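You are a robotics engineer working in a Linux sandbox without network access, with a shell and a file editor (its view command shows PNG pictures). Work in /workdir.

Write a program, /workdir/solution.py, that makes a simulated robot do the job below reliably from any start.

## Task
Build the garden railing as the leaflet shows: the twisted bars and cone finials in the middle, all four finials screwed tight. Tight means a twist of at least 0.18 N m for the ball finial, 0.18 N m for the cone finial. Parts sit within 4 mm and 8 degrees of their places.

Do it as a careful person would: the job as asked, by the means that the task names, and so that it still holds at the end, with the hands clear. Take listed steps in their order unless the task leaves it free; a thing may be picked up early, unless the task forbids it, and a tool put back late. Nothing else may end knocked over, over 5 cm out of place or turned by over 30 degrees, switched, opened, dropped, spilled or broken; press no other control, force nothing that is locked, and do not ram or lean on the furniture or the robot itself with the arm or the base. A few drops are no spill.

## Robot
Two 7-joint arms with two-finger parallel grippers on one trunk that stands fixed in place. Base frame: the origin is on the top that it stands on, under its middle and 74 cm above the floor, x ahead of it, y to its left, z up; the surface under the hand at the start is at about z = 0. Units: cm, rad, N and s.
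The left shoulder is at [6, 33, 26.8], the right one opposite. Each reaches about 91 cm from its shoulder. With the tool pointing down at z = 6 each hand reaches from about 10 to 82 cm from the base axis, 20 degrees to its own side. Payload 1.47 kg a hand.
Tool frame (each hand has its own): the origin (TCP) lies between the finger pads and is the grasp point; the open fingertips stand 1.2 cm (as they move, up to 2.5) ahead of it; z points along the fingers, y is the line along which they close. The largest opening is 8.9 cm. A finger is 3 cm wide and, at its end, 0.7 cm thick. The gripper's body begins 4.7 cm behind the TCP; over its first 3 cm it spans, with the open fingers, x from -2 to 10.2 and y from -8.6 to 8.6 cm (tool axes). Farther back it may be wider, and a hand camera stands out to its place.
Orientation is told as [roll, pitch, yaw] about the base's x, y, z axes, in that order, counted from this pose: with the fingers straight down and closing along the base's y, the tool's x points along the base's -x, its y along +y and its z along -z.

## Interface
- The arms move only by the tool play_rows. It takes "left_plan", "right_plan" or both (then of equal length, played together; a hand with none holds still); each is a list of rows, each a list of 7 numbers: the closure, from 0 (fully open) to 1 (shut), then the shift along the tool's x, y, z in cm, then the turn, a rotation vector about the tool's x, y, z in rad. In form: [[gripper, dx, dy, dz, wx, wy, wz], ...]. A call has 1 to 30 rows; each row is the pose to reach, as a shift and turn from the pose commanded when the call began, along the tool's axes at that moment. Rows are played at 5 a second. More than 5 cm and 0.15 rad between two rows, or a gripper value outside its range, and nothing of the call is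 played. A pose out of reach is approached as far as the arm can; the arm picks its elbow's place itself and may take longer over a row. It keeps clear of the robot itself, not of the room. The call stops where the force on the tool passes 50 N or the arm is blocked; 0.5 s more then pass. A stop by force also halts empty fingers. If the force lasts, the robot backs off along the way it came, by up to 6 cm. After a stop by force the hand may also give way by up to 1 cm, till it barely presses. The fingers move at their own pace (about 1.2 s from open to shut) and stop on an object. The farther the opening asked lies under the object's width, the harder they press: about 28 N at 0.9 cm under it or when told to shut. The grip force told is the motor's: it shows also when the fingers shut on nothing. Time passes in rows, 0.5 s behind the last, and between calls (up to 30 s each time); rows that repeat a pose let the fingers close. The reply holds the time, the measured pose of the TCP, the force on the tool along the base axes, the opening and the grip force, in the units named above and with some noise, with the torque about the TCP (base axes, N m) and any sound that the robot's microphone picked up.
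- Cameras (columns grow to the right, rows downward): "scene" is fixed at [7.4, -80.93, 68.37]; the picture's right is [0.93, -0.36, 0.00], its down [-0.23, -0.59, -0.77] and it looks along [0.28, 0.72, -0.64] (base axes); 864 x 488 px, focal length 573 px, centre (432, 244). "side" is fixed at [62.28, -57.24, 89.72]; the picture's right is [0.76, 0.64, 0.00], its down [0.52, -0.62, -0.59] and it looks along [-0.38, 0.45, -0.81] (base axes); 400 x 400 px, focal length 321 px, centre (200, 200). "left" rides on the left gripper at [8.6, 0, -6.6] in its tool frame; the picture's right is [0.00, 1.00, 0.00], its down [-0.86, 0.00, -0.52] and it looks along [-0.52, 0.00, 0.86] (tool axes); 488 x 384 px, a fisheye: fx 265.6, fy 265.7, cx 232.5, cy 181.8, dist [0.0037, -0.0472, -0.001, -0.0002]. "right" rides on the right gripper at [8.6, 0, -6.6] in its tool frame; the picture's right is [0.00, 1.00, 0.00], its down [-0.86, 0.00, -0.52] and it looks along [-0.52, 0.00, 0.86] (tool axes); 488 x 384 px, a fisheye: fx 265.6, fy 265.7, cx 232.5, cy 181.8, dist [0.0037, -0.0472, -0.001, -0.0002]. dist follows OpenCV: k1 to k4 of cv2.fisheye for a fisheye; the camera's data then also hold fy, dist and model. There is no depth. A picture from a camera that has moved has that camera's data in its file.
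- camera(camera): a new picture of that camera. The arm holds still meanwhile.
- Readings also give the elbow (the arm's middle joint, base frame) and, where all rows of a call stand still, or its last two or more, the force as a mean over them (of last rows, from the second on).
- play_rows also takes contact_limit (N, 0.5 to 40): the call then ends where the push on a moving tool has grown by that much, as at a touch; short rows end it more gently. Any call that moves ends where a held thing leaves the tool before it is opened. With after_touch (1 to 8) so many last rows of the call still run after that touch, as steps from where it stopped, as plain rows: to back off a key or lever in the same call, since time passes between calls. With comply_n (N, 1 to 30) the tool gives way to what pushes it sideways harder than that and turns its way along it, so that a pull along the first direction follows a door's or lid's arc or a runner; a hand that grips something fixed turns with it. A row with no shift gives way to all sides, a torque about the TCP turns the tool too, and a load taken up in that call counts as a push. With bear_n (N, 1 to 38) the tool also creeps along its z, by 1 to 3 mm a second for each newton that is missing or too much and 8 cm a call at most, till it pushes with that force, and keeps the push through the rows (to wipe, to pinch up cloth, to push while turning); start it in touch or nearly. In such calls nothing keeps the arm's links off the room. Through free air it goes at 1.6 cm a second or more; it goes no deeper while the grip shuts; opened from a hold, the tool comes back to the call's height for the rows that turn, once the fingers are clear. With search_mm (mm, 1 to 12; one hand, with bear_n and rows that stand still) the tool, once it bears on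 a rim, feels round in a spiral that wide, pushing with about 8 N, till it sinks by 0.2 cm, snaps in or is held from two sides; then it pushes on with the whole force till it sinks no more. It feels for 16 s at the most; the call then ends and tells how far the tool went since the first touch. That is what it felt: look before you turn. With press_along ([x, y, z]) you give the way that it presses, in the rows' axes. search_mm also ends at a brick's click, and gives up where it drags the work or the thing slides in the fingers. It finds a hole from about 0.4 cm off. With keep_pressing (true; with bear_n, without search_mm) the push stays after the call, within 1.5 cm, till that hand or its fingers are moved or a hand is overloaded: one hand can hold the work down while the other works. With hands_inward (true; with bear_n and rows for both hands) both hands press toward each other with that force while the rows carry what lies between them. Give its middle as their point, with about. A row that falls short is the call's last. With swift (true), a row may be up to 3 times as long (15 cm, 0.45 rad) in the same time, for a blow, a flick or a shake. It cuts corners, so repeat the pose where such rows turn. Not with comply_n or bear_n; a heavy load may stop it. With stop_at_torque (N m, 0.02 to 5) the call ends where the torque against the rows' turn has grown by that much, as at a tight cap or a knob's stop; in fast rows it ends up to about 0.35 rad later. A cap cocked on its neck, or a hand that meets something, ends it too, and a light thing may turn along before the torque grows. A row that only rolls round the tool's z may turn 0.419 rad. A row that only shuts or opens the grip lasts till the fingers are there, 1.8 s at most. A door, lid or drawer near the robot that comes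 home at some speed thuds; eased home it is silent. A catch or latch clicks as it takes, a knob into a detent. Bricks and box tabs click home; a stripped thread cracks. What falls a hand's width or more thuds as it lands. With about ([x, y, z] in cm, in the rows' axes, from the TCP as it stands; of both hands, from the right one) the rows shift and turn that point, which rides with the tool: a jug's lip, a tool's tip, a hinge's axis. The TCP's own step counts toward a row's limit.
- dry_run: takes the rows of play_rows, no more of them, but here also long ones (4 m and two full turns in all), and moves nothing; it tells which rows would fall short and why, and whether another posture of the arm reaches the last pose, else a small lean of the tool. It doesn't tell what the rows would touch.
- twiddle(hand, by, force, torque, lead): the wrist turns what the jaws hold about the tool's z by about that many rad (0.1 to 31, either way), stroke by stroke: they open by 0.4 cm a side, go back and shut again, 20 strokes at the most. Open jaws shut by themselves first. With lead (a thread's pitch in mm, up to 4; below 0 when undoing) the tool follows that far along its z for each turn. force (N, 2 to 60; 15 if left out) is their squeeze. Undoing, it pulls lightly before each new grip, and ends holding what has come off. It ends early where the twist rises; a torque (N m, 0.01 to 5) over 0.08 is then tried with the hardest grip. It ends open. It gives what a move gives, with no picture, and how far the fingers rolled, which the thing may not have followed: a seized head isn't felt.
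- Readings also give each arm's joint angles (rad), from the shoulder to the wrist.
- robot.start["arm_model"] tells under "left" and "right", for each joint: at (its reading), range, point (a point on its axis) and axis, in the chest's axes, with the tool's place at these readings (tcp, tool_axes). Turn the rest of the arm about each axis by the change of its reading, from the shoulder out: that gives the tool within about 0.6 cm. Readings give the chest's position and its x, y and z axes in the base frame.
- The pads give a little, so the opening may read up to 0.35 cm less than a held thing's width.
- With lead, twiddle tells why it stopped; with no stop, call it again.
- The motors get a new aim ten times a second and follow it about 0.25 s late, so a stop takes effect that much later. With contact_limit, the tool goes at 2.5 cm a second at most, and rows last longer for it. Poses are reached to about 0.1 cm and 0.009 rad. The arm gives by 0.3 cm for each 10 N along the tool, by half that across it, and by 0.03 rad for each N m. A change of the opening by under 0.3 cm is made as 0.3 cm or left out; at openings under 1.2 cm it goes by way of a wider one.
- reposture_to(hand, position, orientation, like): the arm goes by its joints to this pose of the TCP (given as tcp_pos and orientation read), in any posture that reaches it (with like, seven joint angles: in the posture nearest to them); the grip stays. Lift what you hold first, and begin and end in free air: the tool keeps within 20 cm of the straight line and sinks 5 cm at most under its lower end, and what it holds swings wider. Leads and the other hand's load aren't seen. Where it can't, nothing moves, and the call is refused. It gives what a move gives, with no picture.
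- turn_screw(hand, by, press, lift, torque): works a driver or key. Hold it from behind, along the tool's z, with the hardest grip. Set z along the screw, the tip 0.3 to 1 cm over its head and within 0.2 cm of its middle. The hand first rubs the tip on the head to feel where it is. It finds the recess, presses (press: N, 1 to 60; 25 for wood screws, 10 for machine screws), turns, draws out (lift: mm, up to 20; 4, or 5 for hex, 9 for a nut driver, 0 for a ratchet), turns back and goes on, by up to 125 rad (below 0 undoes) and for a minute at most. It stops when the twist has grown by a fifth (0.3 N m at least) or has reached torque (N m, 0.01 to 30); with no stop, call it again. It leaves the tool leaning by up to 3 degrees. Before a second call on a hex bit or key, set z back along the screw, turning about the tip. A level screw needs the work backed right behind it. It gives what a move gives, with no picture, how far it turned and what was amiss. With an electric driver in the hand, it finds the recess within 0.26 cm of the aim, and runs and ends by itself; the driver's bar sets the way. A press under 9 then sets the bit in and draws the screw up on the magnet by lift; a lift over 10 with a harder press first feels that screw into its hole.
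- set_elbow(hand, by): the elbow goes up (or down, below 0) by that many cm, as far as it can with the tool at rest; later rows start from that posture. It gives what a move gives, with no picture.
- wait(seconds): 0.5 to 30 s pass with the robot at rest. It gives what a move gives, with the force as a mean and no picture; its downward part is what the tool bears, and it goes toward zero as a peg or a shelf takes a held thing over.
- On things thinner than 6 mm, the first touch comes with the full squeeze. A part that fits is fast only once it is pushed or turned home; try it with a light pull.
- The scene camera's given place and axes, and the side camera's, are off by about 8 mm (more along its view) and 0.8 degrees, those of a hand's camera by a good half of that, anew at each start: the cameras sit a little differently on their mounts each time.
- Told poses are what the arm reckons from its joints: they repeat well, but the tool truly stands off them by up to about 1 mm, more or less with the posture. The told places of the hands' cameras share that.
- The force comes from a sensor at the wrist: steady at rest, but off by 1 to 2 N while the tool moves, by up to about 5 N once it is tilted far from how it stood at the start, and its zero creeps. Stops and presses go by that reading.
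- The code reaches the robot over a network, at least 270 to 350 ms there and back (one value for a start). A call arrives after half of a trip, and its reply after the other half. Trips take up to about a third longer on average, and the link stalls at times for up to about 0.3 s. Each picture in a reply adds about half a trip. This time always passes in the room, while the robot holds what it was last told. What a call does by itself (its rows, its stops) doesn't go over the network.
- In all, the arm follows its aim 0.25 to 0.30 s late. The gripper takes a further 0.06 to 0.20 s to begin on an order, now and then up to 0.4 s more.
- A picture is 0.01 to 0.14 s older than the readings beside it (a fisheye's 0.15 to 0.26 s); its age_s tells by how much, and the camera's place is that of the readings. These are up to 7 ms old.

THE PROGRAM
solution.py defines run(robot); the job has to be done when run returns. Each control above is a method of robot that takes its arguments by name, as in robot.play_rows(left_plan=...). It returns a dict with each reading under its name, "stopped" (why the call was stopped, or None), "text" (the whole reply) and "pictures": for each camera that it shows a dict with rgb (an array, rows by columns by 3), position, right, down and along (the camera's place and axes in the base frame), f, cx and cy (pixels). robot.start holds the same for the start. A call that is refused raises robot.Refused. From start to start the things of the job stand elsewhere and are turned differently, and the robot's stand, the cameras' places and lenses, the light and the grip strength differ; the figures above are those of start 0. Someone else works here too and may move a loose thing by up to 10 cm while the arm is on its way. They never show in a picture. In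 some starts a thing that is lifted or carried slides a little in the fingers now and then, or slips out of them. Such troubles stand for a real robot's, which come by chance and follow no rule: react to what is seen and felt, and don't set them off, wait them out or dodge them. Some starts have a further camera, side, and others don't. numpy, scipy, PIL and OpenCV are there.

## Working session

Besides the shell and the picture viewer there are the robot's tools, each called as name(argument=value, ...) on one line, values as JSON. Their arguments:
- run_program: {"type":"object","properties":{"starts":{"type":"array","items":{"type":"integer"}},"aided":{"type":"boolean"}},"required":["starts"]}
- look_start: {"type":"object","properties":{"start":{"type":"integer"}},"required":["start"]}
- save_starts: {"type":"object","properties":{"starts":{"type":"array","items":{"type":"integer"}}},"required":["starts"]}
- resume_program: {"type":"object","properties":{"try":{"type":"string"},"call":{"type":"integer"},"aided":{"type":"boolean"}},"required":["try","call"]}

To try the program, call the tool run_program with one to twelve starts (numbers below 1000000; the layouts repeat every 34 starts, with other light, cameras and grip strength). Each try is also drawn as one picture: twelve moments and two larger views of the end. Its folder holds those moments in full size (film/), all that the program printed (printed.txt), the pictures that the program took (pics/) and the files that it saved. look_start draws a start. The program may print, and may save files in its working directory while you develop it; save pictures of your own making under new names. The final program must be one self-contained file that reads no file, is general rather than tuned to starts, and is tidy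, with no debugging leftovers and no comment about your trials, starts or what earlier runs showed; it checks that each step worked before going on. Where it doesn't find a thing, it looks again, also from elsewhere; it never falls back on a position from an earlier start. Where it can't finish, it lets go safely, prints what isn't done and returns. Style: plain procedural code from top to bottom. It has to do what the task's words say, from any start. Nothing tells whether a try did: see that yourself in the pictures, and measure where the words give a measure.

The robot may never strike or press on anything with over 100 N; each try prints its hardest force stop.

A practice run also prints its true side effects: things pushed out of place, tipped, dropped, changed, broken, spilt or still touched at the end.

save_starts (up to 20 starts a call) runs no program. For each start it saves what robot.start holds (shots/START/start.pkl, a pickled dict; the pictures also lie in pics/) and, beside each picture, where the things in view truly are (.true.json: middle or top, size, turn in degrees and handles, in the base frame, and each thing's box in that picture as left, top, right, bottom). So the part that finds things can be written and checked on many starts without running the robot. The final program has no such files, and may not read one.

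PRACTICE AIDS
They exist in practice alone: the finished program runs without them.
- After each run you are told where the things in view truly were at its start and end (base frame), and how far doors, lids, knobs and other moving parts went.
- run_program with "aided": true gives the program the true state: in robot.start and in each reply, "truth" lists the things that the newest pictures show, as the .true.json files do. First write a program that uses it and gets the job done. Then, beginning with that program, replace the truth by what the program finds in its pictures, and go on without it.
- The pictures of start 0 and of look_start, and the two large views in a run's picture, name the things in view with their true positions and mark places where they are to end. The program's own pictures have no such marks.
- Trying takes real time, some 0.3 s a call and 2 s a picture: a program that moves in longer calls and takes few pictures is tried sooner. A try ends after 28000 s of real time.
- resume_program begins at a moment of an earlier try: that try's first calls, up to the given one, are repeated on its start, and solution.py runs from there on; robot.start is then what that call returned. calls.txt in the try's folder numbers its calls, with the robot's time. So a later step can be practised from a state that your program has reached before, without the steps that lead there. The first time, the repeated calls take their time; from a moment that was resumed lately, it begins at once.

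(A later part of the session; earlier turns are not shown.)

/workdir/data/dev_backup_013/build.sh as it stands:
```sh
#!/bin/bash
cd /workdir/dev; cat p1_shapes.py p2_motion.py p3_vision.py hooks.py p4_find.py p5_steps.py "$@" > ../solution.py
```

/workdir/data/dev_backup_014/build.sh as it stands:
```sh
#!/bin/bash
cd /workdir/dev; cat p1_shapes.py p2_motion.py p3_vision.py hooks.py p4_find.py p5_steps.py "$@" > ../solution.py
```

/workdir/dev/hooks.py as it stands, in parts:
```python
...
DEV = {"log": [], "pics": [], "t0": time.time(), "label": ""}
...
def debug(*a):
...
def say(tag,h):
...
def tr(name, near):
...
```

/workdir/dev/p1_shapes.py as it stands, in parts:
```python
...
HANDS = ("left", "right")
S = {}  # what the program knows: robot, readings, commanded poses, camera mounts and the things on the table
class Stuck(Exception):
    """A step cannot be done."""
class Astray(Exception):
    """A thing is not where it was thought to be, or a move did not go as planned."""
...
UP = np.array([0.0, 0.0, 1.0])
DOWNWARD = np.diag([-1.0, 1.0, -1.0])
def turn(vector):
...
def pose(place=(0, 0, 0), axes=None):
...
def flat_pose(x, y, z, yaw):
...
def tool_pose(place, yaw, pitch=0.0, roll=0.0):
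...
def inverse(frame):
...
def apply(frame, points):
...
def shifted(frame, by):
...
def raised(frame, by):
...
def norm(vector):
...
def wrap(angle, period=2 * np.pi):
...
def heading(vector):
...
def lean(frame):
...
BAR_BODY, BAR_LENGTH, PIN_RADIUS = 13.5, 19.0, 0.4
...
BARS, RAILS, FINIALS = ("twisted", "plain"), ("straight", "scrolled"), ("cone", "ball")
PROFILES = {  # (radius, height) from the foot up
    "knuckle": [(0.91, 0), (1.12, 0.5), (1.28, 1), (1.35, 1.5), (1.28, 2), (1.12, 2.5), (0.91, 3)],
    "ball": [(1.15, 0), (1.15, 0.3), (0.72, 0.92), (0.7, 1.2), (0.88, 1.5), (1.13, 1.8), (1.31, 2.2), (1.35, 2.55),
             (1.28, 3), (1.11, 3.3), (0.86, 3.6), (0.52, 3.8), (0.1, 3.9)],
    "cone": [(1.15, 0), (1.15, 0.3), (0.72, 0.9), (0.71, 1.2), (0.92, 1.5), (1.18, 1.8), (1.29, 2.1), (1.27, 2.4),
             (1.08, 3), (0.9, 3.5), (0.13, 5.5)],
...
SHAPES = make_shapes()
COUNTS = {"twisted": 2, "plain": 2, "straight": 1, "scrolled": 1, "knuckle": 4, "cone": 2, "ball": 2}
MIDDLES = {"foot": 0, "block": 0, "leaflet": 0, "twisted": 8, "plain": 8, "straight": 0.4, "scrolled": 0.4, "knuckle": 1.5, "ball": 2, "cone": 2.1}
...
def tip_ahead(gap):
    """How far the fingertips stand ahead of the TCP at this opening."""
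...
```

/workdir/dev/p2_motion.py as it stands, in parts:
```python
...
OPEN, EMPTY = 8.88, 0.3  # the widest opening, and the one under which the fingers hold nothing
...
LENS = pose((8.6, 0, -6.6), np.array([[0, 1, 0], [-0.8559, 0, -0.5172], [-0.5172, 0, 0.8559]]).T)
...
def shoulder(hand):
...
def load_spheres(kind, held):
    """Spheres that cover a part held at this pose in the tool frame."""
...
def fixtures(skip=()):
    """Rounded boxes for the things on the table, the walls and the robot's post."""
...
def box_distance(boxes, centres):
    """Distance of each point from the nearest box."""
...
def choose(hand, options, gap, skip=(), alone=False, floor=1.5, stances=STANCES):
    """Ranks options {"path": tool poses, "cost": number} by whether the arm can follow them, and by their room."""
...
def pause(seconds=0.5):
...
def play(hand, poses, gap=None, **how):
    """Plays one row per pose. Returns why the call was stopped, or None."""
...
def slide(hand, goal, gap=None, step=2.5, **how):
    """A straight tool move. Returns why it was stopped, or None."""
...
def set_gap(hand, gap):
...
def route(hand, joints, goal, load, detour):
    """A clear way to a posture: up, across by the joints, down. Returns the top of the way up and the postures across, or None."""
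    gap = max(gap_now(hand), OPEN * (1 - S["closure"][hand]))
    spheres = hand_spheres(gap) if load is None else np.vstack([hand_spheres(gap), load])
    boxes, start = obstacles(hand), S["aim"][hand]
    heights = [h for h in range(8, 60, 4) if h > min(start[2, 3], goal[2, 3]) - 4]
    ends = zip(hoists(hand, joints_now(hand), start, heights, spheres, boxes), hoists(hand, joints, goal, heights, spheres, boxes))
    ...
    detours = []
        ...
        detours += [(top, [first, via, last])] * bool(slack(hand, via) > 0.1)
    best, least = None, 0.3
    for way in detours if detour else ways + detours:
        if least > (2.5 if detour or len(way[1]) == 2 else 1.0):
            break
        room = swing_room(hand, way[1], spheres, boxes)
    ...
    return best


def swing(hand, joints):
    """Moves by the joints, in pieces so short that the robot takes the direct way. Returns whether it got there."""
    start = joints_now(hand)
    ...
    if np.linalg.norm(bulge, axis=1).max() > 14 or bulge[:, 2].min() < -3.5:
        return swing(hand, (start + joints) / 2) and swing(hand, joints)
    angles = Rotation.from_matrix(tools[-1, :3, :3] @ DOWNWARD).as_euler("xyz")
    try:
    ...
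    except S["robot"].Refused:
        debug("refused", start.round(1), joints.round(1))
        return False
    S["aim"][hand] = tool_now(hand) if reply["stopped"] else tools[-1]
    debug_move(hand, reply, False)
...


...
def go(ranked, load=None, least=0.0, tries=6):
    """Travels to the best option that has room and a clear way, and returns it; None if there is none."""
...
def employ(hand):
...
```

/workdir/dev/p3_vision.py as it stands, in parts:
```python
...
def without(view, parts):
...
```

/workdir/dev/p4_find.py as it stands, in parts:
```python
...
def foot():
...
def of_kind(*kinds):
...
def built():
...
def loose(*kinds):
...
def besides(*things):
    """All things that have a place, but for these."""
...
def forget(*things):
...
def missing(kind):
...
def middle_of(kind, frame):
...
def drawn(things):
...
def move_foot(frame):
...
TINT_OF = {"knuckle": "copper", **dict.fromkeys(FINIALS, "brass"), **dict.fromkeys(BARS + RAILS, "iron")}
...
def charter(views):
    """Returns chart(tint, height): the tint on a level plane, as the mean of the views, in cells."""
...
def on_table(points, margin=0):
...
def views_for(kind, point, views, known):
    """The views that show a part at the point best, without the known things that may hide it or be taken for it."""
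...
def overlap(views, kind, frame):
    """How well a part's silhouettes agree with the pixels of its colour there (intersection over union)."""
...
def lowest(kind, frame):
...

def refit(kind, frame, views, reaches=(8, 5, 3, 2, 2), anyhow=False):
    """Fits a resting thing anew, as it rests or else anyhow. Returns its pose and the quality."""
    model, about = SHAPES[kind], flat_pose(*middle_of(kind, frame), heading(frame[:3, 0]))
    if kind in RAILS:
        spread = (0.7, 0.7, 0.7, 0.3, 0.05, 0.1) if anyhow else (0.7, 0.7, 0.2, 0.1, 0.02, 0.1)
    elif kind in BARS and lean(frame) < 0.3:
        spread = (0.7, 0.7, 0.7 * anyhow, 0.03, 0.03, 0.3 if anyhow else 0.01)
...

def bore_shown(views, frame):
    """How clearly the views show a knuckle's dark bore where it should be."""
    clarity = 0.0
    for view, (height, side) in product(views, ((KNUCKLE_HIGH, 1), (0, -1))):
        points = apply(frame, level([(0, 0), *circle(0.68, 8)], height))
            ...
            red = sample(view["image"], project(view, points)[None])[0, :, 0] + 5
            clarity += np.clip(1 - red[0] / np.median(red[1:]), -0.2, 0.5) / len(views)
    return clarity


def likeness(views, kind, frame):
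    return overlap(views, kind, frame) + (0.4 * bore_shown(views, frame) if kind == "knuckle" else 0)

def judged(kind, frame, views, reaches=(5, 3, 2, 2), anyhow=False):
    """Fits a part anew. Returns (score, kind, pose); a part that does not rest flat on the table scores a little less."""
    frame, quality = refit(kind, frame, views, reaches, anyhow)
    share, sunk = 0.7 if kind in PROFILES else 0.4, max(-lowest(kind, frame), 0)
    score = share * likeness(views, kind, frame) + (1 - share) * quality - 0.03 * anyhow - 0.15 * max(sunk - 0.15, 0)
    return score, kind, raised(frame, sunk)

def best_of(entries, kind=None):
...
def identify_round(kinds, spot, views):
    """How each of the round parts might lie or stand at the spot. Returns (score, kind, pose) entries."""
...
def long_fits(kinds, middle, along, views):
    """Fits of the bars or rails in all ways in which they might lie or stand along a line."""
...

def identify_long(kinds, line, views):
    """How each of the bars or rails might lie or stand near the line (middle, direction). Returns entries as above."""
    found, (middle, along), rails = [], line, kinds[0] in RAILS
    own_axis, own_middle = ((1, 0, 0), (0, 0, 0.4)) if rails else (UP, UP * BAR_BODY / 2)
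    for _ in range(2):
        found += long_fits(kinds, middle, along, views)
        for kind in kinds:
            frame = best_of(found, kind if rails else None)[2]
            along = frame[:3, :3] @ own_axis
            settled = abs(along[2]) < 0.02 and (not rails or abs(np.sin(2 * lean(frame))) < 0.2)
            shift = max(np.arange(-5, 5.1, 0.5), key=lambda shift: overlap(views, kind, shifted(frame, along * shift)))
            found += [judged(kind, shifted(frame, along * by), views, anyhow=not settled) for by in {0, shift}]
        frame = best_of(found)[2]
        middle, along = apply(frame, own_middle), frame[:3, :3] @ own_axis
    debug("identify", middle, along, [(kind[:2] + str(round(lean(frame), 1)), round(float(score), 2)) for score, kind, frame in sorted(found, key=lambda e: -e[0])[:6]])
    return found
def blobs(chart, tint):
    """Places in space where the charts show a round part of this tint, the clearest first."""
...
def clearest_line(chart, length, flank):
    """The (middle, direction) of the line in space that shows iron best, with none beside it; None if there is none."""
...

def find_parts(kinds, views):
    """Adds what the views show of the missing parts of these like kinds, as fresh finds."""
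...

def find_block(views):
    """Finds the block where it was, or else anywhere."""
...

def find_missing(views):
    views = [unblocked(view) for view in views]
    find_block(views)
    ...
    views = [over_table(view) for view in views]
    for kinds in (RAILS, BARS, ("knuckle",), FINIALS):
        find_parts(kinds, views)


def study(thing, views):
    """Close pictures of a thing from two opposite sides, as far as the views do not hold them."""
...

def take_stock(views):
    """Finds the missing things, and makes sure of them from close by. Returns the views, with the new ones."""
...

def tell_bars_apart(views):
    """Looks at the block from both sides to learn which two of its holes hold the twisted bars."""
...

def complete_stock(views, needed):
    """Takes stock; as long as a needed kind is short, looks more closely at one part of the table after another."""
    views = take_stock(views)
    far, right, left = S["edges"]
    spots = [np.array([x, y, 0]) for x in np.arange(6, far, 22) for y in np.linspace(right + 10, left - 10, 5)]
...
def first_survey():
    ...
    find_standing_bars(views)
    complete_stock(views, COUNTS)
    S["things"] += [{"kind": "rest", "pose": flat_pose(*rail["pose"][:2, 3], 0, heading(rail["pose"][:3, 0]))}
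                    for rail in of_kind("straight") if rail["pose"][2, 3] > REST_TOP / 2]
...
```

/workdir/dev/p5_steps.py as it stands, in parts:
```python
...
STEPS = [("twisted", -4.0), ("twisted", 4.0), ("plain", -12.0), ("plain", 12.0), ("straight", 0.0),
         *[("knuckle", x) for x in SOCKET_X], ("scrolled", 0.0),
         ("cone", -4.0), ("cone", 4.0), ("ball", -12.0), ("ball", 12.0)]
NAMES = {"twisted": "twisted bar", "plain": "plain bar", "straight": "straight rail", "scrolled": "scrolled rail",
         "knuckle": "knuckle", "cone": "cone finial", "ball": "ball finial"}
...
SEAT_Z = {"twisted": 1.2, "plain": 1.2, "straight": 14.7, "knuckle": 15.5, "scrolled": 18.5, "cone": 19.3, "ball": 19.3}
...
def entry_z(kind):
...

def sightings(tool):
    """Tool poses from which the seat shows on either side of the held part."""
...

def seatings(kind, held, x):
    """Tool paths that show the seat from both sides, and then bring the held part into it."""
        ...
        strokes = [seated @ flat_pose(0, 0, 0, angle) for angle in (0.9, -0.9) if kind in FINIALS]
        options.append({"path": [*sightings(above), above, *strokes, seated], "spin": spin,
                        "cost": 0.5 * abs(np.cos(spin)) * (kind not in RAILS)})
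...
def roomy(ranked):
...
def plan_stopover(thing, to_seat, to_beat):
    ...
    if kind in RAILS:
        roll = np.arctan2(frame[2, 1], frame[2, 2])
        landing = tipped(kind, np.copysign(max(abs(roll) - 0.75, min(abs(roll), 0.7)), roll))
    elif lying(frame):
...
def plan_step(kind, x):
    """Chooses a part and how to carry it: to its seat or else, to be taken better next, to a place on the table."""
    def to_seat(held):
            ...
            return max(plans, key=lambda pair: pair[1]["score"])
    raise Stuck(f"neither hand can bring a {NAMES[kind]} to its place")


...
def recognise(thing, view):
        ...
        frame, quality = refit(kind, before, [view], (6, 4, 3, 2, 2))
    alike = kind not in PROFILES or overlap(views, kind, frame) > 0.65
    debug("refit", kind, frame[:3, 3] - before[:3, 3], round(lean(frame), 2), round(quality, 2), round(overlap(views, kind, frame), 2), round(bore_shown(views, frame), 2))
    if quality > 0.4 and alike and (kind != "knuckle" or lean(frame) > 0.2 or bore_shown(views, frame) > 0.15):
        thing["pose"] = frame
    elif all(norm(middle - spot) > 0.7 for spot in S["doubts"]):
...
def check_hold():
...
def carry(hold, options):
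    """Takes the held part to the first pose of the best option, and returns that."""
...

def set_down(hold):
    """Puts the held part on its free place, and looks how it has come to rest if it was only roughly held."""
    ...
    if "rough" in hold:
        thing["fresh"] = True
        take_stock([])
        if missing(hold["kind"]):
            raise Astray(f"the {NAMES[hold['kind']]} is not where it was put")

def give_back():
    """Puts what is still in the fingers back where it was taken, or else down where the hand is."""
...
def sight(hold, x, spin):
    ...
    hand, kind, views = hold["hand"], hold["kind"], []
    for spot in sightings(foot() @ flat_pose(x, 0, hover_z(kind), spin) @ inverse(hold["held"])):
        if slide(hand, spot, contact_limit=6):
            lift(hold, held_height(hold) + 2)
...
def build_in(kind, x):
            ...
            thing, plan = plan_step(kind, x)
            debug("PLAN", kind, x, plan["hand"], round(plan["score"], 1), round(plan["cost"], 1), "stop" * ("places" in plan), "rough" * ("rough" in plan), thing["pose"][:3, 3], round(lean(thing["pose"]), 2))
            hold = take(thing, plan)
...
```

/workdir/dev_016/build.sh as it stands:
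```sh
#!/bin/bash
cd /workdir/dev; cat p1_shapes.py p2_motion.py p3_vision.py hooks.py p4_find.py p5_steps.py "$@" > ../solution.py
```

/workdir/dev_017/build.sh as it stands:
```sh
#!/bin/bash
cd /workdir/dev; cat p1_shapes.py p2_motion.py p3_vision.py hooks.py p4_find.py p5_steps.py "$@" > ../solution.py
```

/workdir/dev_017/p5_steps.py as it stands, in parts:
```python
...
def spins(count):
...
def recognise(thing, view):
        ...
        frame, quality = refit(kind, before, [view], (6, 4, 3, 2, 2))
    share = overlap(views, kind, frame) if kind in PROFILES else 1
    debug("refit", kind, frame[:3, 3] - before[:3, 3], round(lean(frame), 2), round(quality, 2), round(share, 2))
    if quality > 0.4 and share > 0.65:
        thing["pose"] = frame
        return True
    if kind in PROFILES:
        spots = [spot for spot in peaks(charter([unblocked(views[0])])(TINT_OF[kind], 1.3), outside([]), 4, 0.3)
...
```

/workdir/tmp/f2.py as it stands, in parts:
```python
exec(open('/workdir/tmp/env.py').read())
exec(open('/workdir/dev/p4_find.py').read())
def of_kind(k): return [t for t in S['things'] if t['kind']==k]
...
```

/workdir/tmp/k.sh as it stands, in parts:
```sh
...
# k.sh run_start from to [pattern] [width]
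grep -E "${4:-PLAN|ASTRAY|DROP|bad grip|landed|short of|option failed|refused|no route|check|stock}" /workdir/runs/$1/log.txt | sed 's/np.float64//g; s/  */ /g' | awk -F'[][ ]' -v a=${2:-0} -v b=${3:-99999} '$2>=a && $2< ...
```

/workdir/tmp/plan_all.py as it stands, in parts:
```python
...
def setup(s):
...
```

```bash
cd /workdir; cp -r dev dev_018; python - <<'E'
import re
p='dev/p4_find.py'; s=open(p).read()
def rep(a,b):
    global s
    assert s.count(a)==1,(s.count(a),a); s=s.replace(a,b)
rep('''def refit(kind, frame, views, reaches=(8, 5, 3, 2, 2), anyhow=False):
    """Fits a resting thing anew, as it rests or else anyhow. Returns its pose and the quality."""
    model, about = SHAPES[kind], flat_pose(*middle_of(kind, frame), heading(frame[:3, 0]))
    if kind in RAILS:
        spread = (0.7, 0.7, 0.7, 0.3, 0.05, 0.1) if anyhow else (0.7, 0.7, 0.2, 0.1, 0.02, 0.1)
''','''def roll_of(frame):
    return np.arctan2(frame[2, 1], frame[2, 2])


def on_face(frame):
    """Whether a rail in this pose lies level on one of its faces, or all but."""
    return abs(frame[2, 0]) < 0.025 and abs(wrap(roll_of(frame), np.pi / 2)) < 0.3


def refit(kind, frame, views, reaches=(8, 5, 3, 2, 2), anyhow=False):
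    """Fits a resting thing anew, as it rests or else anyhow. Returns its pose and the quality."""
    model, about = SHAPES[kind], flat_pose(*middle_of(kind, frame), heading(frame[:3, 0]))
    if kind in RAILS and on_face(frame) and not anyhow:
        roll = roll_of(frame) - wrap(roll_of(frame), np.pi / 2)
        frame = about @ pose(axes=turn((roll, 0, 0))) @ pose((0, 0, -MIDDLES[kind]))
        spread = (0.7, 0.7, 0.2, 0, 0, 0.1)
    elif kind in RAILS:
        spread = (0.7, 0.7, 0.7, 0.3, 0.05, 0.1) if anyhow else (0.7, 0.7, 0.2, 0.1, 0.02, 0.1)
''')
rep('''def bore_shown(views, frame):
    """How clearly the views show a knuckle's dark bore where it should be."""
    clarity = 0.0
''','''def bores_shown(views, frame):
    """How dark a knuckle's bore shows in each view that should see it."""
    darkness = []
''')
rep('''            clarity += np.clip(1 - red[0] / np.median(red[1:]), -0.2, 0.5) / len(views)
    return clarity
''','''            darkness.append(np.clip(1 - red[0] / np.median(red[1:]), -0.2, 0.5))
    return darkness
''')
rep("(0.4 * bore_shown(views, frame) if kind","(0.4 * sum(bores_shown(views, frame)) / len(views) if kind")
rep('''    frame, quality = refit(kind, frame, views, reaches, anyhow)
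    share, sunk''','''    frame, quality = refit(kind, frame, views, reaches, anyhow)
    if kind in RAILS and anyhow and on_face(frame):
        return judged(kind, frame, views, reaches[-3:])
    share, sunk''')
rep('''def identify_long(kinds, line, views):
    """How each of the bars or rails might lie or stand near the line (middle, direction). Returns entries as above."""
    found, (middle, along), rails = [], line, kinds[0] in RAILS
    own_axis, own_middle = ((1, 0, 0), (0, 0, 0.4)) if rails else (UP, UP * BAR_BODY / 2)
    for _ in range(2):
        found += long_fits(kinds, middle, along, views)
        for kind in kinds:
            frame = best_of(found, kind if rails else None)[2]
            along = frame[:3, :3] @ own_axis
            settled = abs(along[2]) < 0.02 and (not rails or abs(np.sin(2 * lean(frame))) < 0.2)
            shift = max(np.arange(-5, 5.1, 0.5), key=lambda shift: overlap(views, kind, shifted(frame, along * shift)))
            found += [judged(kind, shifted(frame, along * by), views, anyhow=not settled) for by in {0, shift}]
        frame = best_of(found)[2]
        middle, along = apply(frame, own_middle), frame[:3, :3] @ own_axis
    debug("identify", middle, along,''','''def line_of(kind, frame):
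    """The middle and the direction of a rail, or of a bar's dark body."""
    return (middle_of(kind, frame), frame[:3, 0]) if kind in RAILS else (apply(frame, UP * BAR_BODY / 2), frame[:3, 2])


def identify_long(kinds, line, views, found=()):
    """How each of the bars or rails might lie or stand near the line. Returns entries as above, with those given."""
    found, rails = list(found), kinds[0] in RAILS
    for _ in range(1 if found else 2):
        found += long_fits(kinds, *line, views)
        for kind in kinds:
            frame = best_of(found, kind if rails else None)[2]
            along = line_of(kind, frame)[1]
            settled = on_face(frame) if rails else abs(along[2]) < 0.02
            shift = max(np.arange(-5, 5.1, 0.5), key=lambda shift: overlap(views, kind, shifted(frame, along * shift)))
            found += [judged(kind, shifted(frame, along * by), views, anyhow=not settled) for by in {0, shift}]
        line = line_of(*best_of(found)[1:])
    debug("identify", *line,''')
a=s.index('def find_parts('); b=s.index('def find_block(')
s=s[:a]+'''def identify_again(kinds, thing, views, known):
    """How each of these like parts might lie or stand where one of them was found before."""
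    kind, frame = thing["kind"], thing["pose"]
    views = views_for(kind, middle_of(kind, frame), views, known)
    if kind in PROFILES:
        return identify_round(kinds, np.r_[middle_of(kind, frame)[:2], lowest(kind, frame) + 1.3], views)
    found = [judged(each, frame, views, (8, 5, 3, 2, 2), anyhow) for each in kinds for anyhow in (False, True)]
    return identify_long(kinds, line_of(*best_of(found)[1:]), views, found)


def candidates(kinds, views, earlier):
    """Yields fits for one place after another: where parts were found earlier, then where the charts suggest one."""
    tint, finds = TINT_OF[kinds[0]], []
    for k, thing in enumerate(earlier):
        fits = identify_again(kinds, thing, views, besides() + sure(finds) + earlier[k + 1:])
        finds.append(as_find(fits))
        yield finds[-1]
    like = [thing for thing in besides() + sure(finds) if TINT_OF.get(thing["kind"], "iron") == tint]
    views_left = [without(view, drawn(like)) for view in views]
    for spot in blobs(charter(views_left), tint) if tint != "iron" else ():
        if all(norm(spot - middle_of(find["kind"], find["pose"])) > 2.5 for find in finds):
            finds.append(as_find(identify_round(kinds, spot, views_for(kinds[0], spot, views, besides() + sure(finds)))))
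            yield finds[-1]
    while tint == "iron" and (line := clearest_line(charter(views_left), *((26, 2.8) if kinds[0] in RAILS else (13, 2)))):
        finds.append(as_find(identify_long(kinds, line, views_for(kinds[0], line[0], views, besides() + sure(finds)))))
        views_left = [without(view, drawn(finds[-1:])) for view in views_left]
        yield finds[-1]


def as_find(fits):
    return dict(zip(("score", "kind", "pose"), best_of(fits)), fits=fits)


def sure(finds, least=0.5):
    return [find for find in finds if find["score"] > least]


def find_parts(kinds, views, earlier):
    """Adds what the views show of the missing parts of these like kinds, and returns these things."""
    slots, finds = [kind for kind in kinds for _ in range(missing(kind))], []
    earlier = [thing for thing in earlier if thing["kind"] in kinds]
    for find in candidates([kind for kind in kinds if missing(kind)], views, earlier) if slots else ():
        finds.append(find)
        if len(sure(finds, 0.7)) == len(slots) or len(finds) == len(slots) + 2:
            break
    finds = sorted(sure(finds), key=lambda find: -find["score"])[:len(slots)]
    allotments = [[best_of(find["fits"], kind) for find, kind in zip(finds, order)] for order in permutations(slots, len(finds))]
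    things = []
    for score, kind, frame in max(allotments, key=lambda entries: sum(entry[0] for entry in entries)):
        debug("found", kind, round(score, 2), middle_of(kind, frame), round(lean(frame), 2))
        if kind in ("knuckle", "straight") and frame[2, 2] < 0:
            frame = frame @ pose((0, 0, 2 * MIDDLES[kind]), DOWNWARD)
        things.append({"kind": kind, "pose": frame})
    S["things"] += things
    return things


'''+s[b:]
rep('''def find_missing(views):
    views = [unblocked''','''def find_missing(views, earlier=()):
    """Finds the block with the bars in it, and all other missing parts. Returns the latter."""
    views = [unblocked''')
rep('''    for kinds in (RAILS, BARS, ("knuckle",), FINIALS):
        find_parts(kinds, views)
''','''    return [thing for kinds in (RAILS, BARS, ("knuckle",), FINIALS) for thing in find_parts(kinds, views, earlier)]
''')
a=s.index('def take_stock('); b=s.index('def tell_bars_apart(')
s=s[:a]+'''def take_stock(views, finds=()):
    """Makes sure of these finds from close by, and does so with the missing parts. Returns the views, with the new ones."""
    finds = finds or find_missing(views)
    for _ in range(3):
        count, places = len(views), [middle_of(thing["kind"], thing["pose"]) for thing in finds]
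        for thing in finds:
            views = views + study(thing, views)
        if len(views) == count:
            break
        forget(*finds)
        finds = [thing for thing in find_missing(views, finds)
                 if all(norm(middle_of(thing["kind"], thing["pose"]) - place) > 3 for place in places)]
    return views


'''+s[b:]
rep('''def complete_stock(views, needed):''','''def complete_stock(views, needed, finds=()):''')
rep('''    views = take_stock(views)
    far, right''','''    views = take_stock(views, finds)
    far, right''')
rep('''    find_missing(views)
    if not of_kind("block"):''','''    finds = find_missing(views)
    if not of_kind("block"):''')
rep('''    complete_stock(views, COUNTS)
''','''    complete_stock(views, COUNTS, [thing for thing in finds if thing["kind"] not in BARS])
''')
open(p,'w').write(s)

p='dev/p5_steps.py'; s=open(p).read()
rep('''    alike = kind not in PROFILES or overlap(views, kind, frame) > 0.65
    debug("refit", kind, frame[:3, 3] - before[:3, 3], round(lean(frame), 2), round(quality, 2), round(overlap(views, kind, frame), 2), round(bore_shown(views, frame), 2))
    if quality > 0.4 and alike and (kind != "knuckle" or lean(frame) > 0.2 or bore_shown(views, frame) > 0.15):
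''','''    share = overlap(views, kind, frame)
    alike = share > 0.65 and quality + share > 1.15 if kind in PROFILES else quality > 0.4
    bores = bores_shown(views, frame) if kind == "knuckle" and lean(frame) < 0.2 else []
    debug("refit", kind, frame[:3, 3] - before[:3, 3], round(lean(frame), 2), round(quality, 2), round(share, 2), np.array(bores))
    if alike and min(bores, default=1) > 0.15:
''')
rep('''        thing["fresh"] = True
        take_stock([])
''','''        take_stock([], [thing])
''')
rep('''        roll = np.arctan2(frame[2, 1], frame[2, 2])
''','''        roll = roll_of(frame)
''')
a=s.index('def sightings('); b=s.index('def seatings(')
s=s[:a]+'''def sightings(tool, kind):
    """Tool poses near this one from which the seat shows on either side of the held part."""
    across, eye = tool[:3, 1], tool @ LENS
    back = np.cross(across, UP) * np.sign(np.cross(across, UP) @ (tool[:3, 0] + 0.5 * tool[:3, 2]))
    gaze = np.arctan2(-eye[:3, 2] @ back, -eye[2, 2])
    away = max((eye[2, 3] - entry_z(kind)) * np.tan(gaze - 0.4) - (eye - tool)[:3, 3] @ back, -2.5)
    return [shifted(tool, away * back + side * 3.0 * across) for side in (1, -1)]


'''+s[b:]
rep("*sightings(above), above","*sightings(above, kind), above")
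rep('''@ inverse(hold["held"])):
        if slide(hand, spot''','''@ inverse(hold["held"]), kind):
        if slide(hand, spot''')
open(p,'w').write(s)

p='dev/p2_motion.py'; s=open(p).read()
rep('''def swing(hand, joints):
    """Moves by the joints, in pieces so short that the robot takes the direct way. Returns whether it got there."""''','''def swing(hand, joints, retries=2):
    """Moves by the joints, in pieces so short that the robot takes the direct way. Returns whether it got there."""''')
rep('''        return swing(hand, (start + joints) / 2) and swing(hand, joints)
''','''        return swing(hand, (start + joints) / 2, retries) and swing(hand, joints, retries)
''')
rep('''joints.round(1))
        return False
''','''joints.round(1))
        return retries > 0 and swing(hand, (start + joints) / 2, retries - 1) and swing(hand, joints, retries - 1)
''')
rep('''    best, least = None, 0.3
    for way in detours if detour else ways + detours:
        if least > (2.5 if detour or len(way[1]) == 2 else 1.0):
''','''    best, least, ample = None, 0.3, 2.5 if load is None else 1.6
    for way in detours if detour else ways + detours:
        if least > (ample if detour or len(way[1]) == 2 else 1.0):
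''')
open(p,'w').write(s)
E
grep -n "fresh\|bore_shown" dev/p*.py; cat tmp/f4.py tmp/f3.py; python tmp/lint.py
```

```text
exec(open('/workdir/tmp/env.py').read())
import glob
for run in sorted(x.split('/')[-2] for x in glob.glob(f'/workdir/runs/{sys.argv[1]}/data.pkl')):
    d=load(run); S.update(failed=[],busy='left',parked=dict.fromkeys(HANDS,True),mount={h:np.zeros(6) for h in HANDS},dice=np.random.default_rng(0))
    n=next(k for k,p in enumerate(d['pics']) if p['label'].startswith('take')); P=d['pics'][:n]
    get=lambda l:[view_of(p) for p in P if p['label']==l]
    overview=lambda:get('over'); foot_views=lambda:get('cal'); park=lambda h:0; asked=[]; left=[view_of(p) for p in P if p['label'].startswith('study')]
    blocks=[p for p in P if p['label']=='block']
    def view_at(point,*a):
        if DEV['label']=='block': return [view_of(blocks.pop(0))] if blocks else []
        asked.append(DEV['label'])
        if left: return [view_of(left.pop(0))]
        if len(asked)==1: return [view_of(P[0])]
        return []
    LOG.clear(); t0=time.time()
    first_survey()
    T=truths({'start':d['start'],'pics':P}); R=compare(S['things'],T)
    print(run,'|',' ; '.join(r[1] for r in R if r[0] or r[1][:3] in('scr','str')),'| miss',[k for k in COUNTS if missing(k)],'asked',len(asked),'min',min(l[2] for l in LOG if l[0]=='found'),round(time.time()-t0),flush=True)
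    if len(sys.argv)>2:
        for l in LOG: print('   ',*l)
exec(open('/workdir/tmp/cases.py').read().split("if __name__")[0])
import copy
sel=sys.argv[1].split(',')
for run,n,d,c,T,new,prev in all_cases():
    if not any(run.endswith(s.split(':')[0]) and (':' not in s or int(s.split(':')[1])==n) for s in sel): continue
    grp=lambda k:[g for g in (RAILS,BARS,('knuckle',),FINIALS) if k in g][0]
    if ':' not in sys.argv[1] and n<len(d['S']['cases'])-1 and grp(d['S']['cases'][n+1]['kind'])==grp(c['kind']): continue
    S['dice']=np.random.default_rng(0); S['things']=[t for t in copy.deepcopy(c['things']) if t['pose'] is not None]; S['foot']=of_kind('foot')[0]
    S['block']=(of_kind('block') or [S['block']])[0]
    views=[view_of(p) for p in d['pics'][c['first']:c['last']]]
    old=list(S['things']); LOG.clear(); t0=time.time()
    kinds=[k for k in (RAILS,BARS,('knuckle',),FINIALS) if c['kind'] in k][0]
    vs=[unblocked(v) for v in views]
    if kinds==BARS: find_standing_bars(vs)
    vs=[over_table(v) for v in vs]
    if kinds==BARS or kinds==RAILS:
        for k in (RAILS,BARS): find_parts(k,vs)
    else: find_parts(kinds,vs)
    N=[t for t in S['things'] if not any(t is o for o in old) and t['kind'] in kinds]
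    if 1:
        print(run[-3:],n,c['kind'][:3],'|',' ; '.join(r[1] for r in compare(N,T)),'| miss',sum(map(missing,kinds)),[round(float(l[2]),2) for l in LOG if l[0]=='found'],round(time.time()-t0),flush=True)
    if 'v' in sys.argv:
        for l in LOG: print('   ',*l)
        ims=[overlay(v,drawn(N),None,1.2,.7) for v in views]; save(ims,4)
unused [] longest 282 lines 2310
```

```bash
cd /workdir; sed -i 's/find_parts(k,vs)/find_parts(k,vs,())/; s/find_parts(kinds,vs)/find_parts(kinds,vs,())/' tmp/f3.py; export OMP_NUM_THREADS=1 OPENBLAS_NUM_THREADS=1; (python tmp/f4.py '018_*' > tmp/o1.txt 2>&1 &); python tmp/f4.py '016_*' > tmp/o2.txt 2>&1; sleep 100; cat tmp/o1.txt tmp/o2.txt
```

```text
018_start216 | scr e0.1,0.0 t0/0 ; str e0.0,0.1 t0/0 | miss [] asked 8 min 0.76 31
018_start217 | str e0.0,0.0 t0/0 ; scr e0.1,0.0 t0/0 | miss [] asked 8 min 0.76 28
018_start218 | str e0.0,-0.1 t0/0 ; scr e0.1,-0.0 t0/0 | miss [] asked 11 min 0.67 40
018_start219 | str e0.1,0.0 t0/0 ; scr e0.0,0.0 t0/0 | miss [] asked 10 min 0.75 31
018_start220 | scr e0.1,0.0 t0/0 ; str e0.0,-0.0 t0/0 | miss [] asked 9 min 0.74 31
018_start221 | scr e0.1,0.0 t0/0 ; BAD str e0.1,0.4 t24/0 | miss [] asked 7 min 0.68 34
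018_start222 | str e0.0,0.1 t0/0 ; scr e0.1,-0.0 t0/0 | miss [] asked 9 min 0.7 40
018_start223 | str e0.1,0.0 t0/0 ; scr e0.2,0.0 t0/1 | miss [] asked 7 min 0.71 28
018_start224 | scr e0.1,0.1 t0/0 ; str e0.1,0.2 t0/0 | miss [] asked 7 min 0.72 24
018_start225 | str e0.1,-0.0 t0/0 ; scr e0.1,0.1 t0/0 | miss [] asked 8 min 0.63 34
016_start170 | scr e0.2,0.0 t0/0 ; str e0.1,-0.2 t0/0 | miss [] asked 13 min 0.73 30
016_start175 | scr e0.1,0.3 t0/0 ; str e0.3,-0.2 t0/0 | miss [] asked 13 min 0.66 27
016_start176 | str e0.2,-0.0 t0/0 ; scr e0.2,0.0 t49/40 | miss [] asked 12 min 0.56 34
016_start180 | str e0.2,-0.1 t0/0 ; scr e0.1,0.0 t0/0 | miss [] asked 13 min 0.55 30
016_start187 | scr e0.2,0.0 t0/0 ; str e0.1,0.1 t0/0 | miss [] asked 14 min 0.74 33
016_start192 | str e0.0,-0.0 t0/0 ; scr e0.5,0.0 t0/0 | miss [] asked 15 min 0.71 27
016_start195 | scr e0.0,0.0 t33/32 ; str e0.0,-0.1 t0/0 | miss [] asked 14 min 0.65 37
016_start201 | scr e0.1,-0.0 t0/0 ; str e0.0,0.0 t0/0 | miss [] asked 11 min 0.76 29
```

```bash
cd /workdir; export OMP_NUM_THREADS=1 OPENBLAS_NUM_THREADS=1; (python tmp/f4.py '018_start221' v 2>&1 | grep -E "identify.*'s[tc]|found s" | sed 's/np.float64//g' > tmp/o1.txt &) ; python tmp/f4.py '016_start176' v | grep -E "identify.*'s[tc]|found"; sleep 5; cat tmp/o1.txt
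```

```text
    identify [ 47.528 -31.227   1.214] [ 0.13  -0.991  0.003] [('st0.9', 0.77), ('sc0.9', 0.77), ('sc0.9', 0.76), ('sc0.9', 0.76), ('st0.9', 0.76), ('sc0.9', 0.76)]
    identify [ 39.447 -42.032   1.472] [ 0.074 -0.997  0.   ] [('st0.0', 0.77), ('st0.0', 0.77), ('st0.0', 0.77), ('st0.0', 0.77), ('st0.0', 0.77), ('st0.0', 0.77)]
    found straight 0.77 [ 39.447 -42.032   1.472] 0.0
    found scrolled 0.77 [ 47.527 -31.17    1.229] 0.86
    found knuckle 0.89 [ 14.033 -15.602   1.5  ] 0.0
    found knuckle 0.86 [ 16.379 -38.852   1.5  ] 0.0
    found knuckle 0.86 [ 33.767 -38.309   1.5  ] 0.0
    found knuckle 0.75 [ 15.889 -51.809   1.395] 1.22
    found ball 0.8 [28.238 11.26   2.   ] 0.0
    found ball 0.79 [25.287  5.67   1.32 ] 1.52
    found cone 0.73 [13.923  1.252  1.304] 1.76
    found cone 0.73 [13.428 23.986  1.304] 1.76
    identify [ 39.399 -41.921   1.587] [-0.074  0.997 -0.   ] [('st0.0', 0.78), ('st0.0', 0.78), ('st0.0', 0.77), ('st0.0', 0.77), ('st0.0', 0.77), ('st0.0', 0.77)]
    identify [ 47.559 -31.163   1.254] [-0.129  0.992  0.006] [('sc0.9', 0.56), ('sc0.7', 0.56), ('sc0.7', 0.53), ('st0.7', 0.53), ('sc0.7', 0.53), ('st0.7', 0.53)]
    identify [ 30.444 -17.203   1.244] [ 0.005 -1.     0.   ] [('st1.6', 0.4), ('st1.6', 0.4), ('st1.6', 0.4), ('st1.6', 0.39), ('st1.6', 0.39), ('st1.6', 0.39)]
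    identify [12.69 30.63 12.42] [ 0.123 -0.506  0.854] [('st1.5', 0.19), ('st1.5', 0.18), ('st1.6', 0.17), ('sc1.5', 0.14), ('sc1.5', 0.14), ('st1.2', 0.11)]
    found straight 0.78 [ 39.399 -41.921   1.587] 0.0
    found scrolled 0.56 [ 47.559 -31.163   1.254] 0.86
    found knuckle 0.97 [ 13.976 -15.471   1.5  ] 0.0
    found knuckle 0.96 [ 33.911 -38.251   1.5  ] 0.0
    found knuckle 0.93 [ 16.469 -38.89    1.5  ] 0.0
    found knuckle 0.8 [ 15.952 -51.929   1.5  ] 0.0
    found ball 0.82 [28.282 11.342  2.   ] 0.0
    found cone 0.82 [13.76   1.309  1.304] 1.76
    found ball 0.78 [25.27   5.697  1.32 ] 1.52
    found cone 0.77 [13.367 23.885  1.304] 1.76
    identify [23.997 -8.222  2.148] [ 0.988 -0.157 -0.005] [('st2.5', 0.8), ('st2.5', 0.79), ('st2.5', 0.79), ('st0.0', 0.76), ('st0.0', 0.76), ('st0.0', 0.76)]
    identify [ 6.631 16.373  0.673] [0.952 0.305 0.   ] [('sc0.0', 0.83), ('sc0.0', 0.83), ('sc0.0', 0.83), ('sc0.0', 0.83), ('sc0.0', 0.83), ('sc0.0', 0.83)]
    found scrolled 0.83 [ 6.631 16.373  0.673] 0.0
    found straight 0.8 [23.997 -8.222  2.148] 2.55
    identify [ 6.612 16.574  0.439] [0.954 0.3   0.   ] [('sc0.0', 0.76), ('sc0.0', 0.76), ('sc0.0', 0.75), ('sc0.0', 0.75), ('sc0.0', 0.75), ('sc0.0', 0.75)]
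    identify [23.92  -8.208  1.975] [-0.988  0.154  0.001] [('st0.4', 0.71), ('st0.0', 0.69), ('st0.0', 0.69), ('st0.0', 0.69), ('st0.4', 0.68), ('st0.4', 0.68)]
    found scrolled 0.76 [ 6.612 16.574  0.439] 0.0
    found straight 0.71 [23.92  -8.208  1.975] 0.41
```

```bash
cd /workdir; python - <<'E'
p='dev/p4_find.py'; s=open(p).read()
def rep(a,b):
    global s
    assert s.count(a)==1,(s.count(a),a); s=s.replace(a,b)
rep('''    score = share * likeness(views, kind, frame) + (1 - share) * quality - 0.03 * anyhow - 0.15 * max(sunk - 0.15, 0)
    return score,''','''    doubt = anyhow * (0.09 if kind == "straight" else 0.03) + 0.15 * max(sunk - 0.15, 0)
    return share * likeness(views, kind, frame) + (1 - share) * quality - doubt,''')
open(p,'w').write(s)
p='dev/p5_steps.py'; s=open(p).read()
rep('''    """Chooses a part and how to carry it: to its seat or else, to be taken better next, to a place on the table."""''',
'''    """Chooses a part and how to carry it: to its seat, or to a better place on the table, or not at all (None)."""''')
rep('''    raise Stuck(f"neither hand can bring a {NAMES[kind]} to its place")
''','''    return loose(kind)[0], None


def drags(thing):
    """Tool paths that set the shut fingertips on a part and draw it to where it has more room."""
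    kind, frame = thing["kind"], thing["pose"]
    body, boxes = load_spheres(kind, frame)[3 * (kind in BARS):], fixtures([thing, *of_kind("rest")])

    def merit(way):
        moved = body[:, :3] + way * np.array([1, 2, 4, 6])[:, None, None]
        room = np.minimum(box_distance(boxes, moved) - body[:, 3], 4)
        reach = min(abs(norm((moved[-1].mean(0) - shoulder(hand))[:2]) - 40) for hand in HANDS)
        return room.min(1).sum() + room.mean() - reach / 4 - 20 * (not on_table(moved[-1].mean(0), 4))

    way = max((turn((0, 0, angle))[:, 0] for angle in spins(16)), key=merit)
    middle, along = line_of(kind, frame) if kind not in PROFILES else (middle_of(kind, frame), np.zeros(3))
    top = apply(frame, SHAPES[kind]["points"])[:, 2].max() - middle[2] if kind in PROFILES else 0.7
    leans = [(0, 0), *[pair for angle in (0.2, -0.2, 0.45, -0.45) for pair in ((angle, 0), (0, angle))]]
    options = []
    for offset, yaw, (pitch, roll) in product((0, 2, -2, 4, -4, 6, -6)[:7 if along.any() else 1], spins(4), leans):
        tool = tool_pose(middle + offset * along + top * UP + 0.4 * way, heading(way) + yaw, pitch, roll) @ pose((0, 0, -tip_ahead(0)))
        options.append({"path": [raised(tool, 5), raised(tool, 0.6), shifted(raised(tool, 0.6), 5 * way)],
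                        "cost": abs(offset) / 4 + 3 * abs(pitch + roll)})
    return options
''')
rep('''def give_back():''','''def drag(thing):
    """Draws a part that cannot be gripped where it lies toward open table, with the fingertips pressed on it."""
    ranked = [option for hand in HANDS for option in choose(hand, drags(thing), 0, skip=[thing, *of_kind("rest")], alone=True)]
    for option in sorted(roomy(ranked), key=lambda option: -option["score"])[:4]:
        hand, (_, first, last) = option["hand"], option["path"]
        employ(hand)
        set_gap(hand, 0)
        if go([option]):
            if slide(hand, first, step=0.5, contact_limit=3) or slide(hand, raised(first, -1.5), step=0.15, contact_limit=3):
                way = (last - first)[:3, 3]
                play(hand, [shifted(S["aim"][hand], way * share) for share in np.arange(1, 17) / 16],
                     bear_n=5, press_along=[float(v) for v in -S["aim"][hand][2, :3]])
                thing["pose"] = shifted(thing["pose"], 0.6 * way)
            say("dragged", hand)
            slide(hand, raised(S["aim"][hand], 6))
            set_gap(hand, OPEN)
            return take_stock([], [thing])
    raise Stuck(f"neither hand can get at the {NAMES[thing['kind']]}")


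def give_back():''')
rep('''            debug("PLAN", kind''','''            if plan is None:
                debug("PLAN drag", kind, thing["pose"][:3, 3], round(lean(thing["pose"]), 2))
                drag(thing)
                continue
            debug("PLAN", kind''')
rep('''        take_stock([], [thing])
        if missing(hold["kind"]):
            raise Astray(f"the {NAMES[hold['kind']]} is not where it was put")
''','''        find_again(thing)
''')
rep('''            return take_stock([], [thing])
''','''            return find_again(thing)
''')
rep('''def set_down(hold):''','''def find_again(thing):
    """Looks how a part has come to rest."""
    short = missing(thing["kind"])
    take_stock([], [thing])
    if missing(thing["kind"]) > short:
        raise Astray(f"the {NAMES[thing['kind']]} is not where it was put")


def set_down(hold):''')
open(p,'w').write(s)
E
python tmp/lint.py; cat tmp/plan_all.py
```

```text
unused [] longest 282 lines 2310
exec(open('/workdir/tmp/env.py').read())
T=pickle.load(open('/workdir/data/truth2.pkl','rb')); S0=pickle.load(open('/workdir/data/S_012_start136.pkl','rb'))
if sys.argv[1]=='noflip': del STANCES[5:]
def true_pose(t):
    k=KIND[t['name']]; y=np.radians(t['yaw']); R=turn((0,0,y))@turn((np.radians(t['tilt']),0,0))
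    if k in PROFILES: R=R@turn((0,0,np.pi/2))
    if k=='scrolled' and t['tilt']<10: R=turn((0,0,y))
    if k=='leaflet':
        R=turn((0,0,y)); R=R if R[:2,1]@np.array(t['centre'][:2])>0 else turn((0,0,y+np.pi))
    return pose(np.array(t['centre'])-R[:,2]*HALF[k],R)
def setup(s):
    S.clear(); S.update(S0,failed=[],dice=np.random.default_rng(0),parked=dict.fromkeys(HANDS,True),busy='left',closure=dict.fromkeys(HANDS,0.))
    S['things']=[{'kind':KIND[t['name']],'pose':true_pose(t)} for t in T[s] if t['name'] not in('rail rest','bar block')]
    for t in loose(*PROFILES):
        if not lying(t['pose']): t['pose'][2,3]=0
    for t in loose(*BARS): t['stowed']=True
    bars=np.array([t['pose'][:3,3] for t in loose(*BARS)]); far=max(bars,key=lambda b:norm(b-bars.mean(0)))
    S['things'].append({'kind':'block','pose':flat_pose(*bars.mean(0)[:2],0,heading(far-bars.mean(0)))})
    r=of_kind('straight')[0]; S['things'].append({'kind':'rest','pose':flat_pose(*r['pose'][:2,3],0,heading(r['pose'][:3,0]))})
    S['foot']=of_kind('foot')[0]; P=np.array([t['centre'] for t in T[s]])
    S['edges']=(max(75,P[:,0].max()+12),min(P[:,1].min()-18,-70) if s!=17 else -49,max(P[:,1].max()+12,56) if s!=17 else 41); S['room']=fence(*S['edges'])
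if __name__=='__main__' and len(sys.argv)>2:
  for s in eval(sys.argv[2]):
    setup(s); out=[]; t0=time.time()
    for kind,x in STEPS:
        o=''
        try:
            for _ in range(4):
                thing,plan=plan_step(kind,x); tk=plan['takes'][0]; o+=f"{plan['hand'][0]}{'%.1f'%tk['room']*bool(tk['room']<.8)}{'t'*int(plan['cost'])}{'F'*bool(tk['flip'])}{'(%.0f)'%plan['score']*bool(plan['score']<3)}"
                if 'places' not in plan: break
                opt=roomy(choose(plan['hand'],settings(plan['takes'][0]['held'],plan['places']),plan['width']+1,skip=[thing],alone=True))[0]
                fr=opt['frame']; thing['pose']=flat_pose(*fr[:2, 3], 0, heading(fr[:3, 0])) if kind in RAILS else fr; o+='>' if 'rough' in plan else '^'
        except Stuck as e: thing=loose(kind)[0]; o+='NONE'+str(thing['pose'][:2,3].round())
        out.append(o+' |'*((kind,x) in [STEPS[k] for k in (3,4,8,9,11)])); thing['seat']=flat_pose(x,0,SEAT_Z[kind],0); move_foot(foot())
    print(s,' '.join(out),round(time.time()-t0),flush=True)
```

```bash
cd /workdir; cat > dev/e10.py <<'E'


# ---- experiment: lay bars along the foot
import os
_put, _take = put, take
START = int(os.getcwd().split("start")[-1]) if "start" in os.getcwd() else 0
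LAID = set()
def put(hold, x):
    if START < 1000 or x in LAID or x not in (-4, 12):
        return _put(hold, x)
    LAID.add(x)
    options = []
    for spin, side, (at, way) in product(spins(4), (1, -1), ((-9, 1), (9, -1), (11, -1), (-11, 1))):
        tool = foot() @ pose((at, side * (2.55 + 0.2 * (START % 2)), 1.2), turn((0, 0.25 * way, 0)) @ turn((0, 0, spin))) @ inverse(hold["held"])
        if abs(tool[:3, 1] @ foot()[:3, 0]) < 0.3:
            options.append({"path": [raised(tool, 9), tool], "cost": abs(at) / 3})
    option = carry(hold, options)
    slide(hold["hand"], option["path"][-1], step=1, contact_limit=5)
    debug("DROP", hold["kind"])
    set_gap(hold["hand"], 3); pause(2); slide(hold["hand"], raised(S["aim"][hold["hand"]], 9)); set_gap(hold["hand"], 0)
    check_hold()
def take(thing, plan):
    if time.time() - DEV["t0"] > 4200 or START >= 1000 and thing["kind"] not in BARS: raise Stuck("dev time")
    return _take(thing, plan)
_find_missing = find_missing
def find_missing(views, earlier=()):
    things = _find_missing(views, earlier)
    for thing in things:
        if len(built()) + DEV.get("n", 0): tr(thing["kind"], thing["pose"][:3, 3])
    return things
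E
dev/build.sh e10.py; python tmp/lint.py; cat > tmp/dg.py <<'E'
exec(open('/workdir/tmp/plan_all.py').read().split("if __name__")[0])
for s in (0,5):
  for nb in (0,3):
    setup(s)
    for (kind,x) in STEPS[:nb]:
        t=loose(kind)[0]; t['seat']=flat_pose(x,0,SEAT_Z[kind],0); move_foot(foot())
    kind=STEPS[nb][0]; th=loose(kind)[0]; th.pop('stowed'); forget(*loose(kind)[1:])
    for side in (1,-1):
        th['pose']=foot()@pose((-9,side*2.5,.7),turn((0,np.pi/2,0))); t0=time.time()
        thing,plan=plan_step(kind,STEPS[nb][1]); t1=time.time()
        ranked=sorted(roomy([o for hand in HANDS for o in choose(hand,drags(th),0,skip=[th,*of_kind('rest')],alone=True)]),key=lambda o:-o['score'])
        print(s,nb,side,plan and (plan['score'],plan.get('rough')),len(ranked),[(o['hand'],round(o['room'],2),round(o['cost'],1),(inverse(foot())@o['path'][1])[:3,3].round(1),(inverse(foot())@o['path'][2])[:3,3].round(1)) for o in ranked[:1]],round(t1-t0),round(time.time()-t1))
E
OMP_NUM_THREADS=1 python tmp/dg.py x
```

```text
unused [] longest 282 lines 2399
0 0 1 None 178 [('left', np.float64(0.27), 0.6, array([-2.5,  3.3,  4.4]), array([-4.1,  8.1,  4.4]))] 7 5
0 0 -1 None 226 [('right', np.float64(0.51), 0.5, array([-0.3, -2.9,  4.4]), array([-0.6, -7.9,  4.4]))] 6 5
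0 3 1 None 50 [('left', np.float64(0.38), 1.4, array([-2.7,  3.9,  4.2]), array([-4.3,  8.6,  4.2]))] 12 5
0 3 -1 None 54 [('right', np.float64(0.69), 1.4, array([-2.4, -4. ,  4.2]), array([-2.7, -8.9,  4.2]))] 11 5
5 0 1 None 240 [('left', np.float64(0.59), 0.5, array([-0.2,  2.9,  4.4]), array([-0.2,  7.9,  4.4]))] 6 5
5 0 -1 None 169 [('left', np.float64(0.2), 0.6, array([-2.6, -3.3,  4.4]), array([-4.5, -7.9,  4.4]))] 6 5
5 3 1 None 54 [('left', np.float64(0.78), 1.4, array([-2.2,  4. ,  4.2]), array([-2.2,  9. ,  4.2]))] 7 5
5 3 -1 None 42 [('left', np.float64(0.3), 1.4, array([-2.8, -3.8,  4.2]), array([-4.7, -8.5,  4.2]))] 7 5
```

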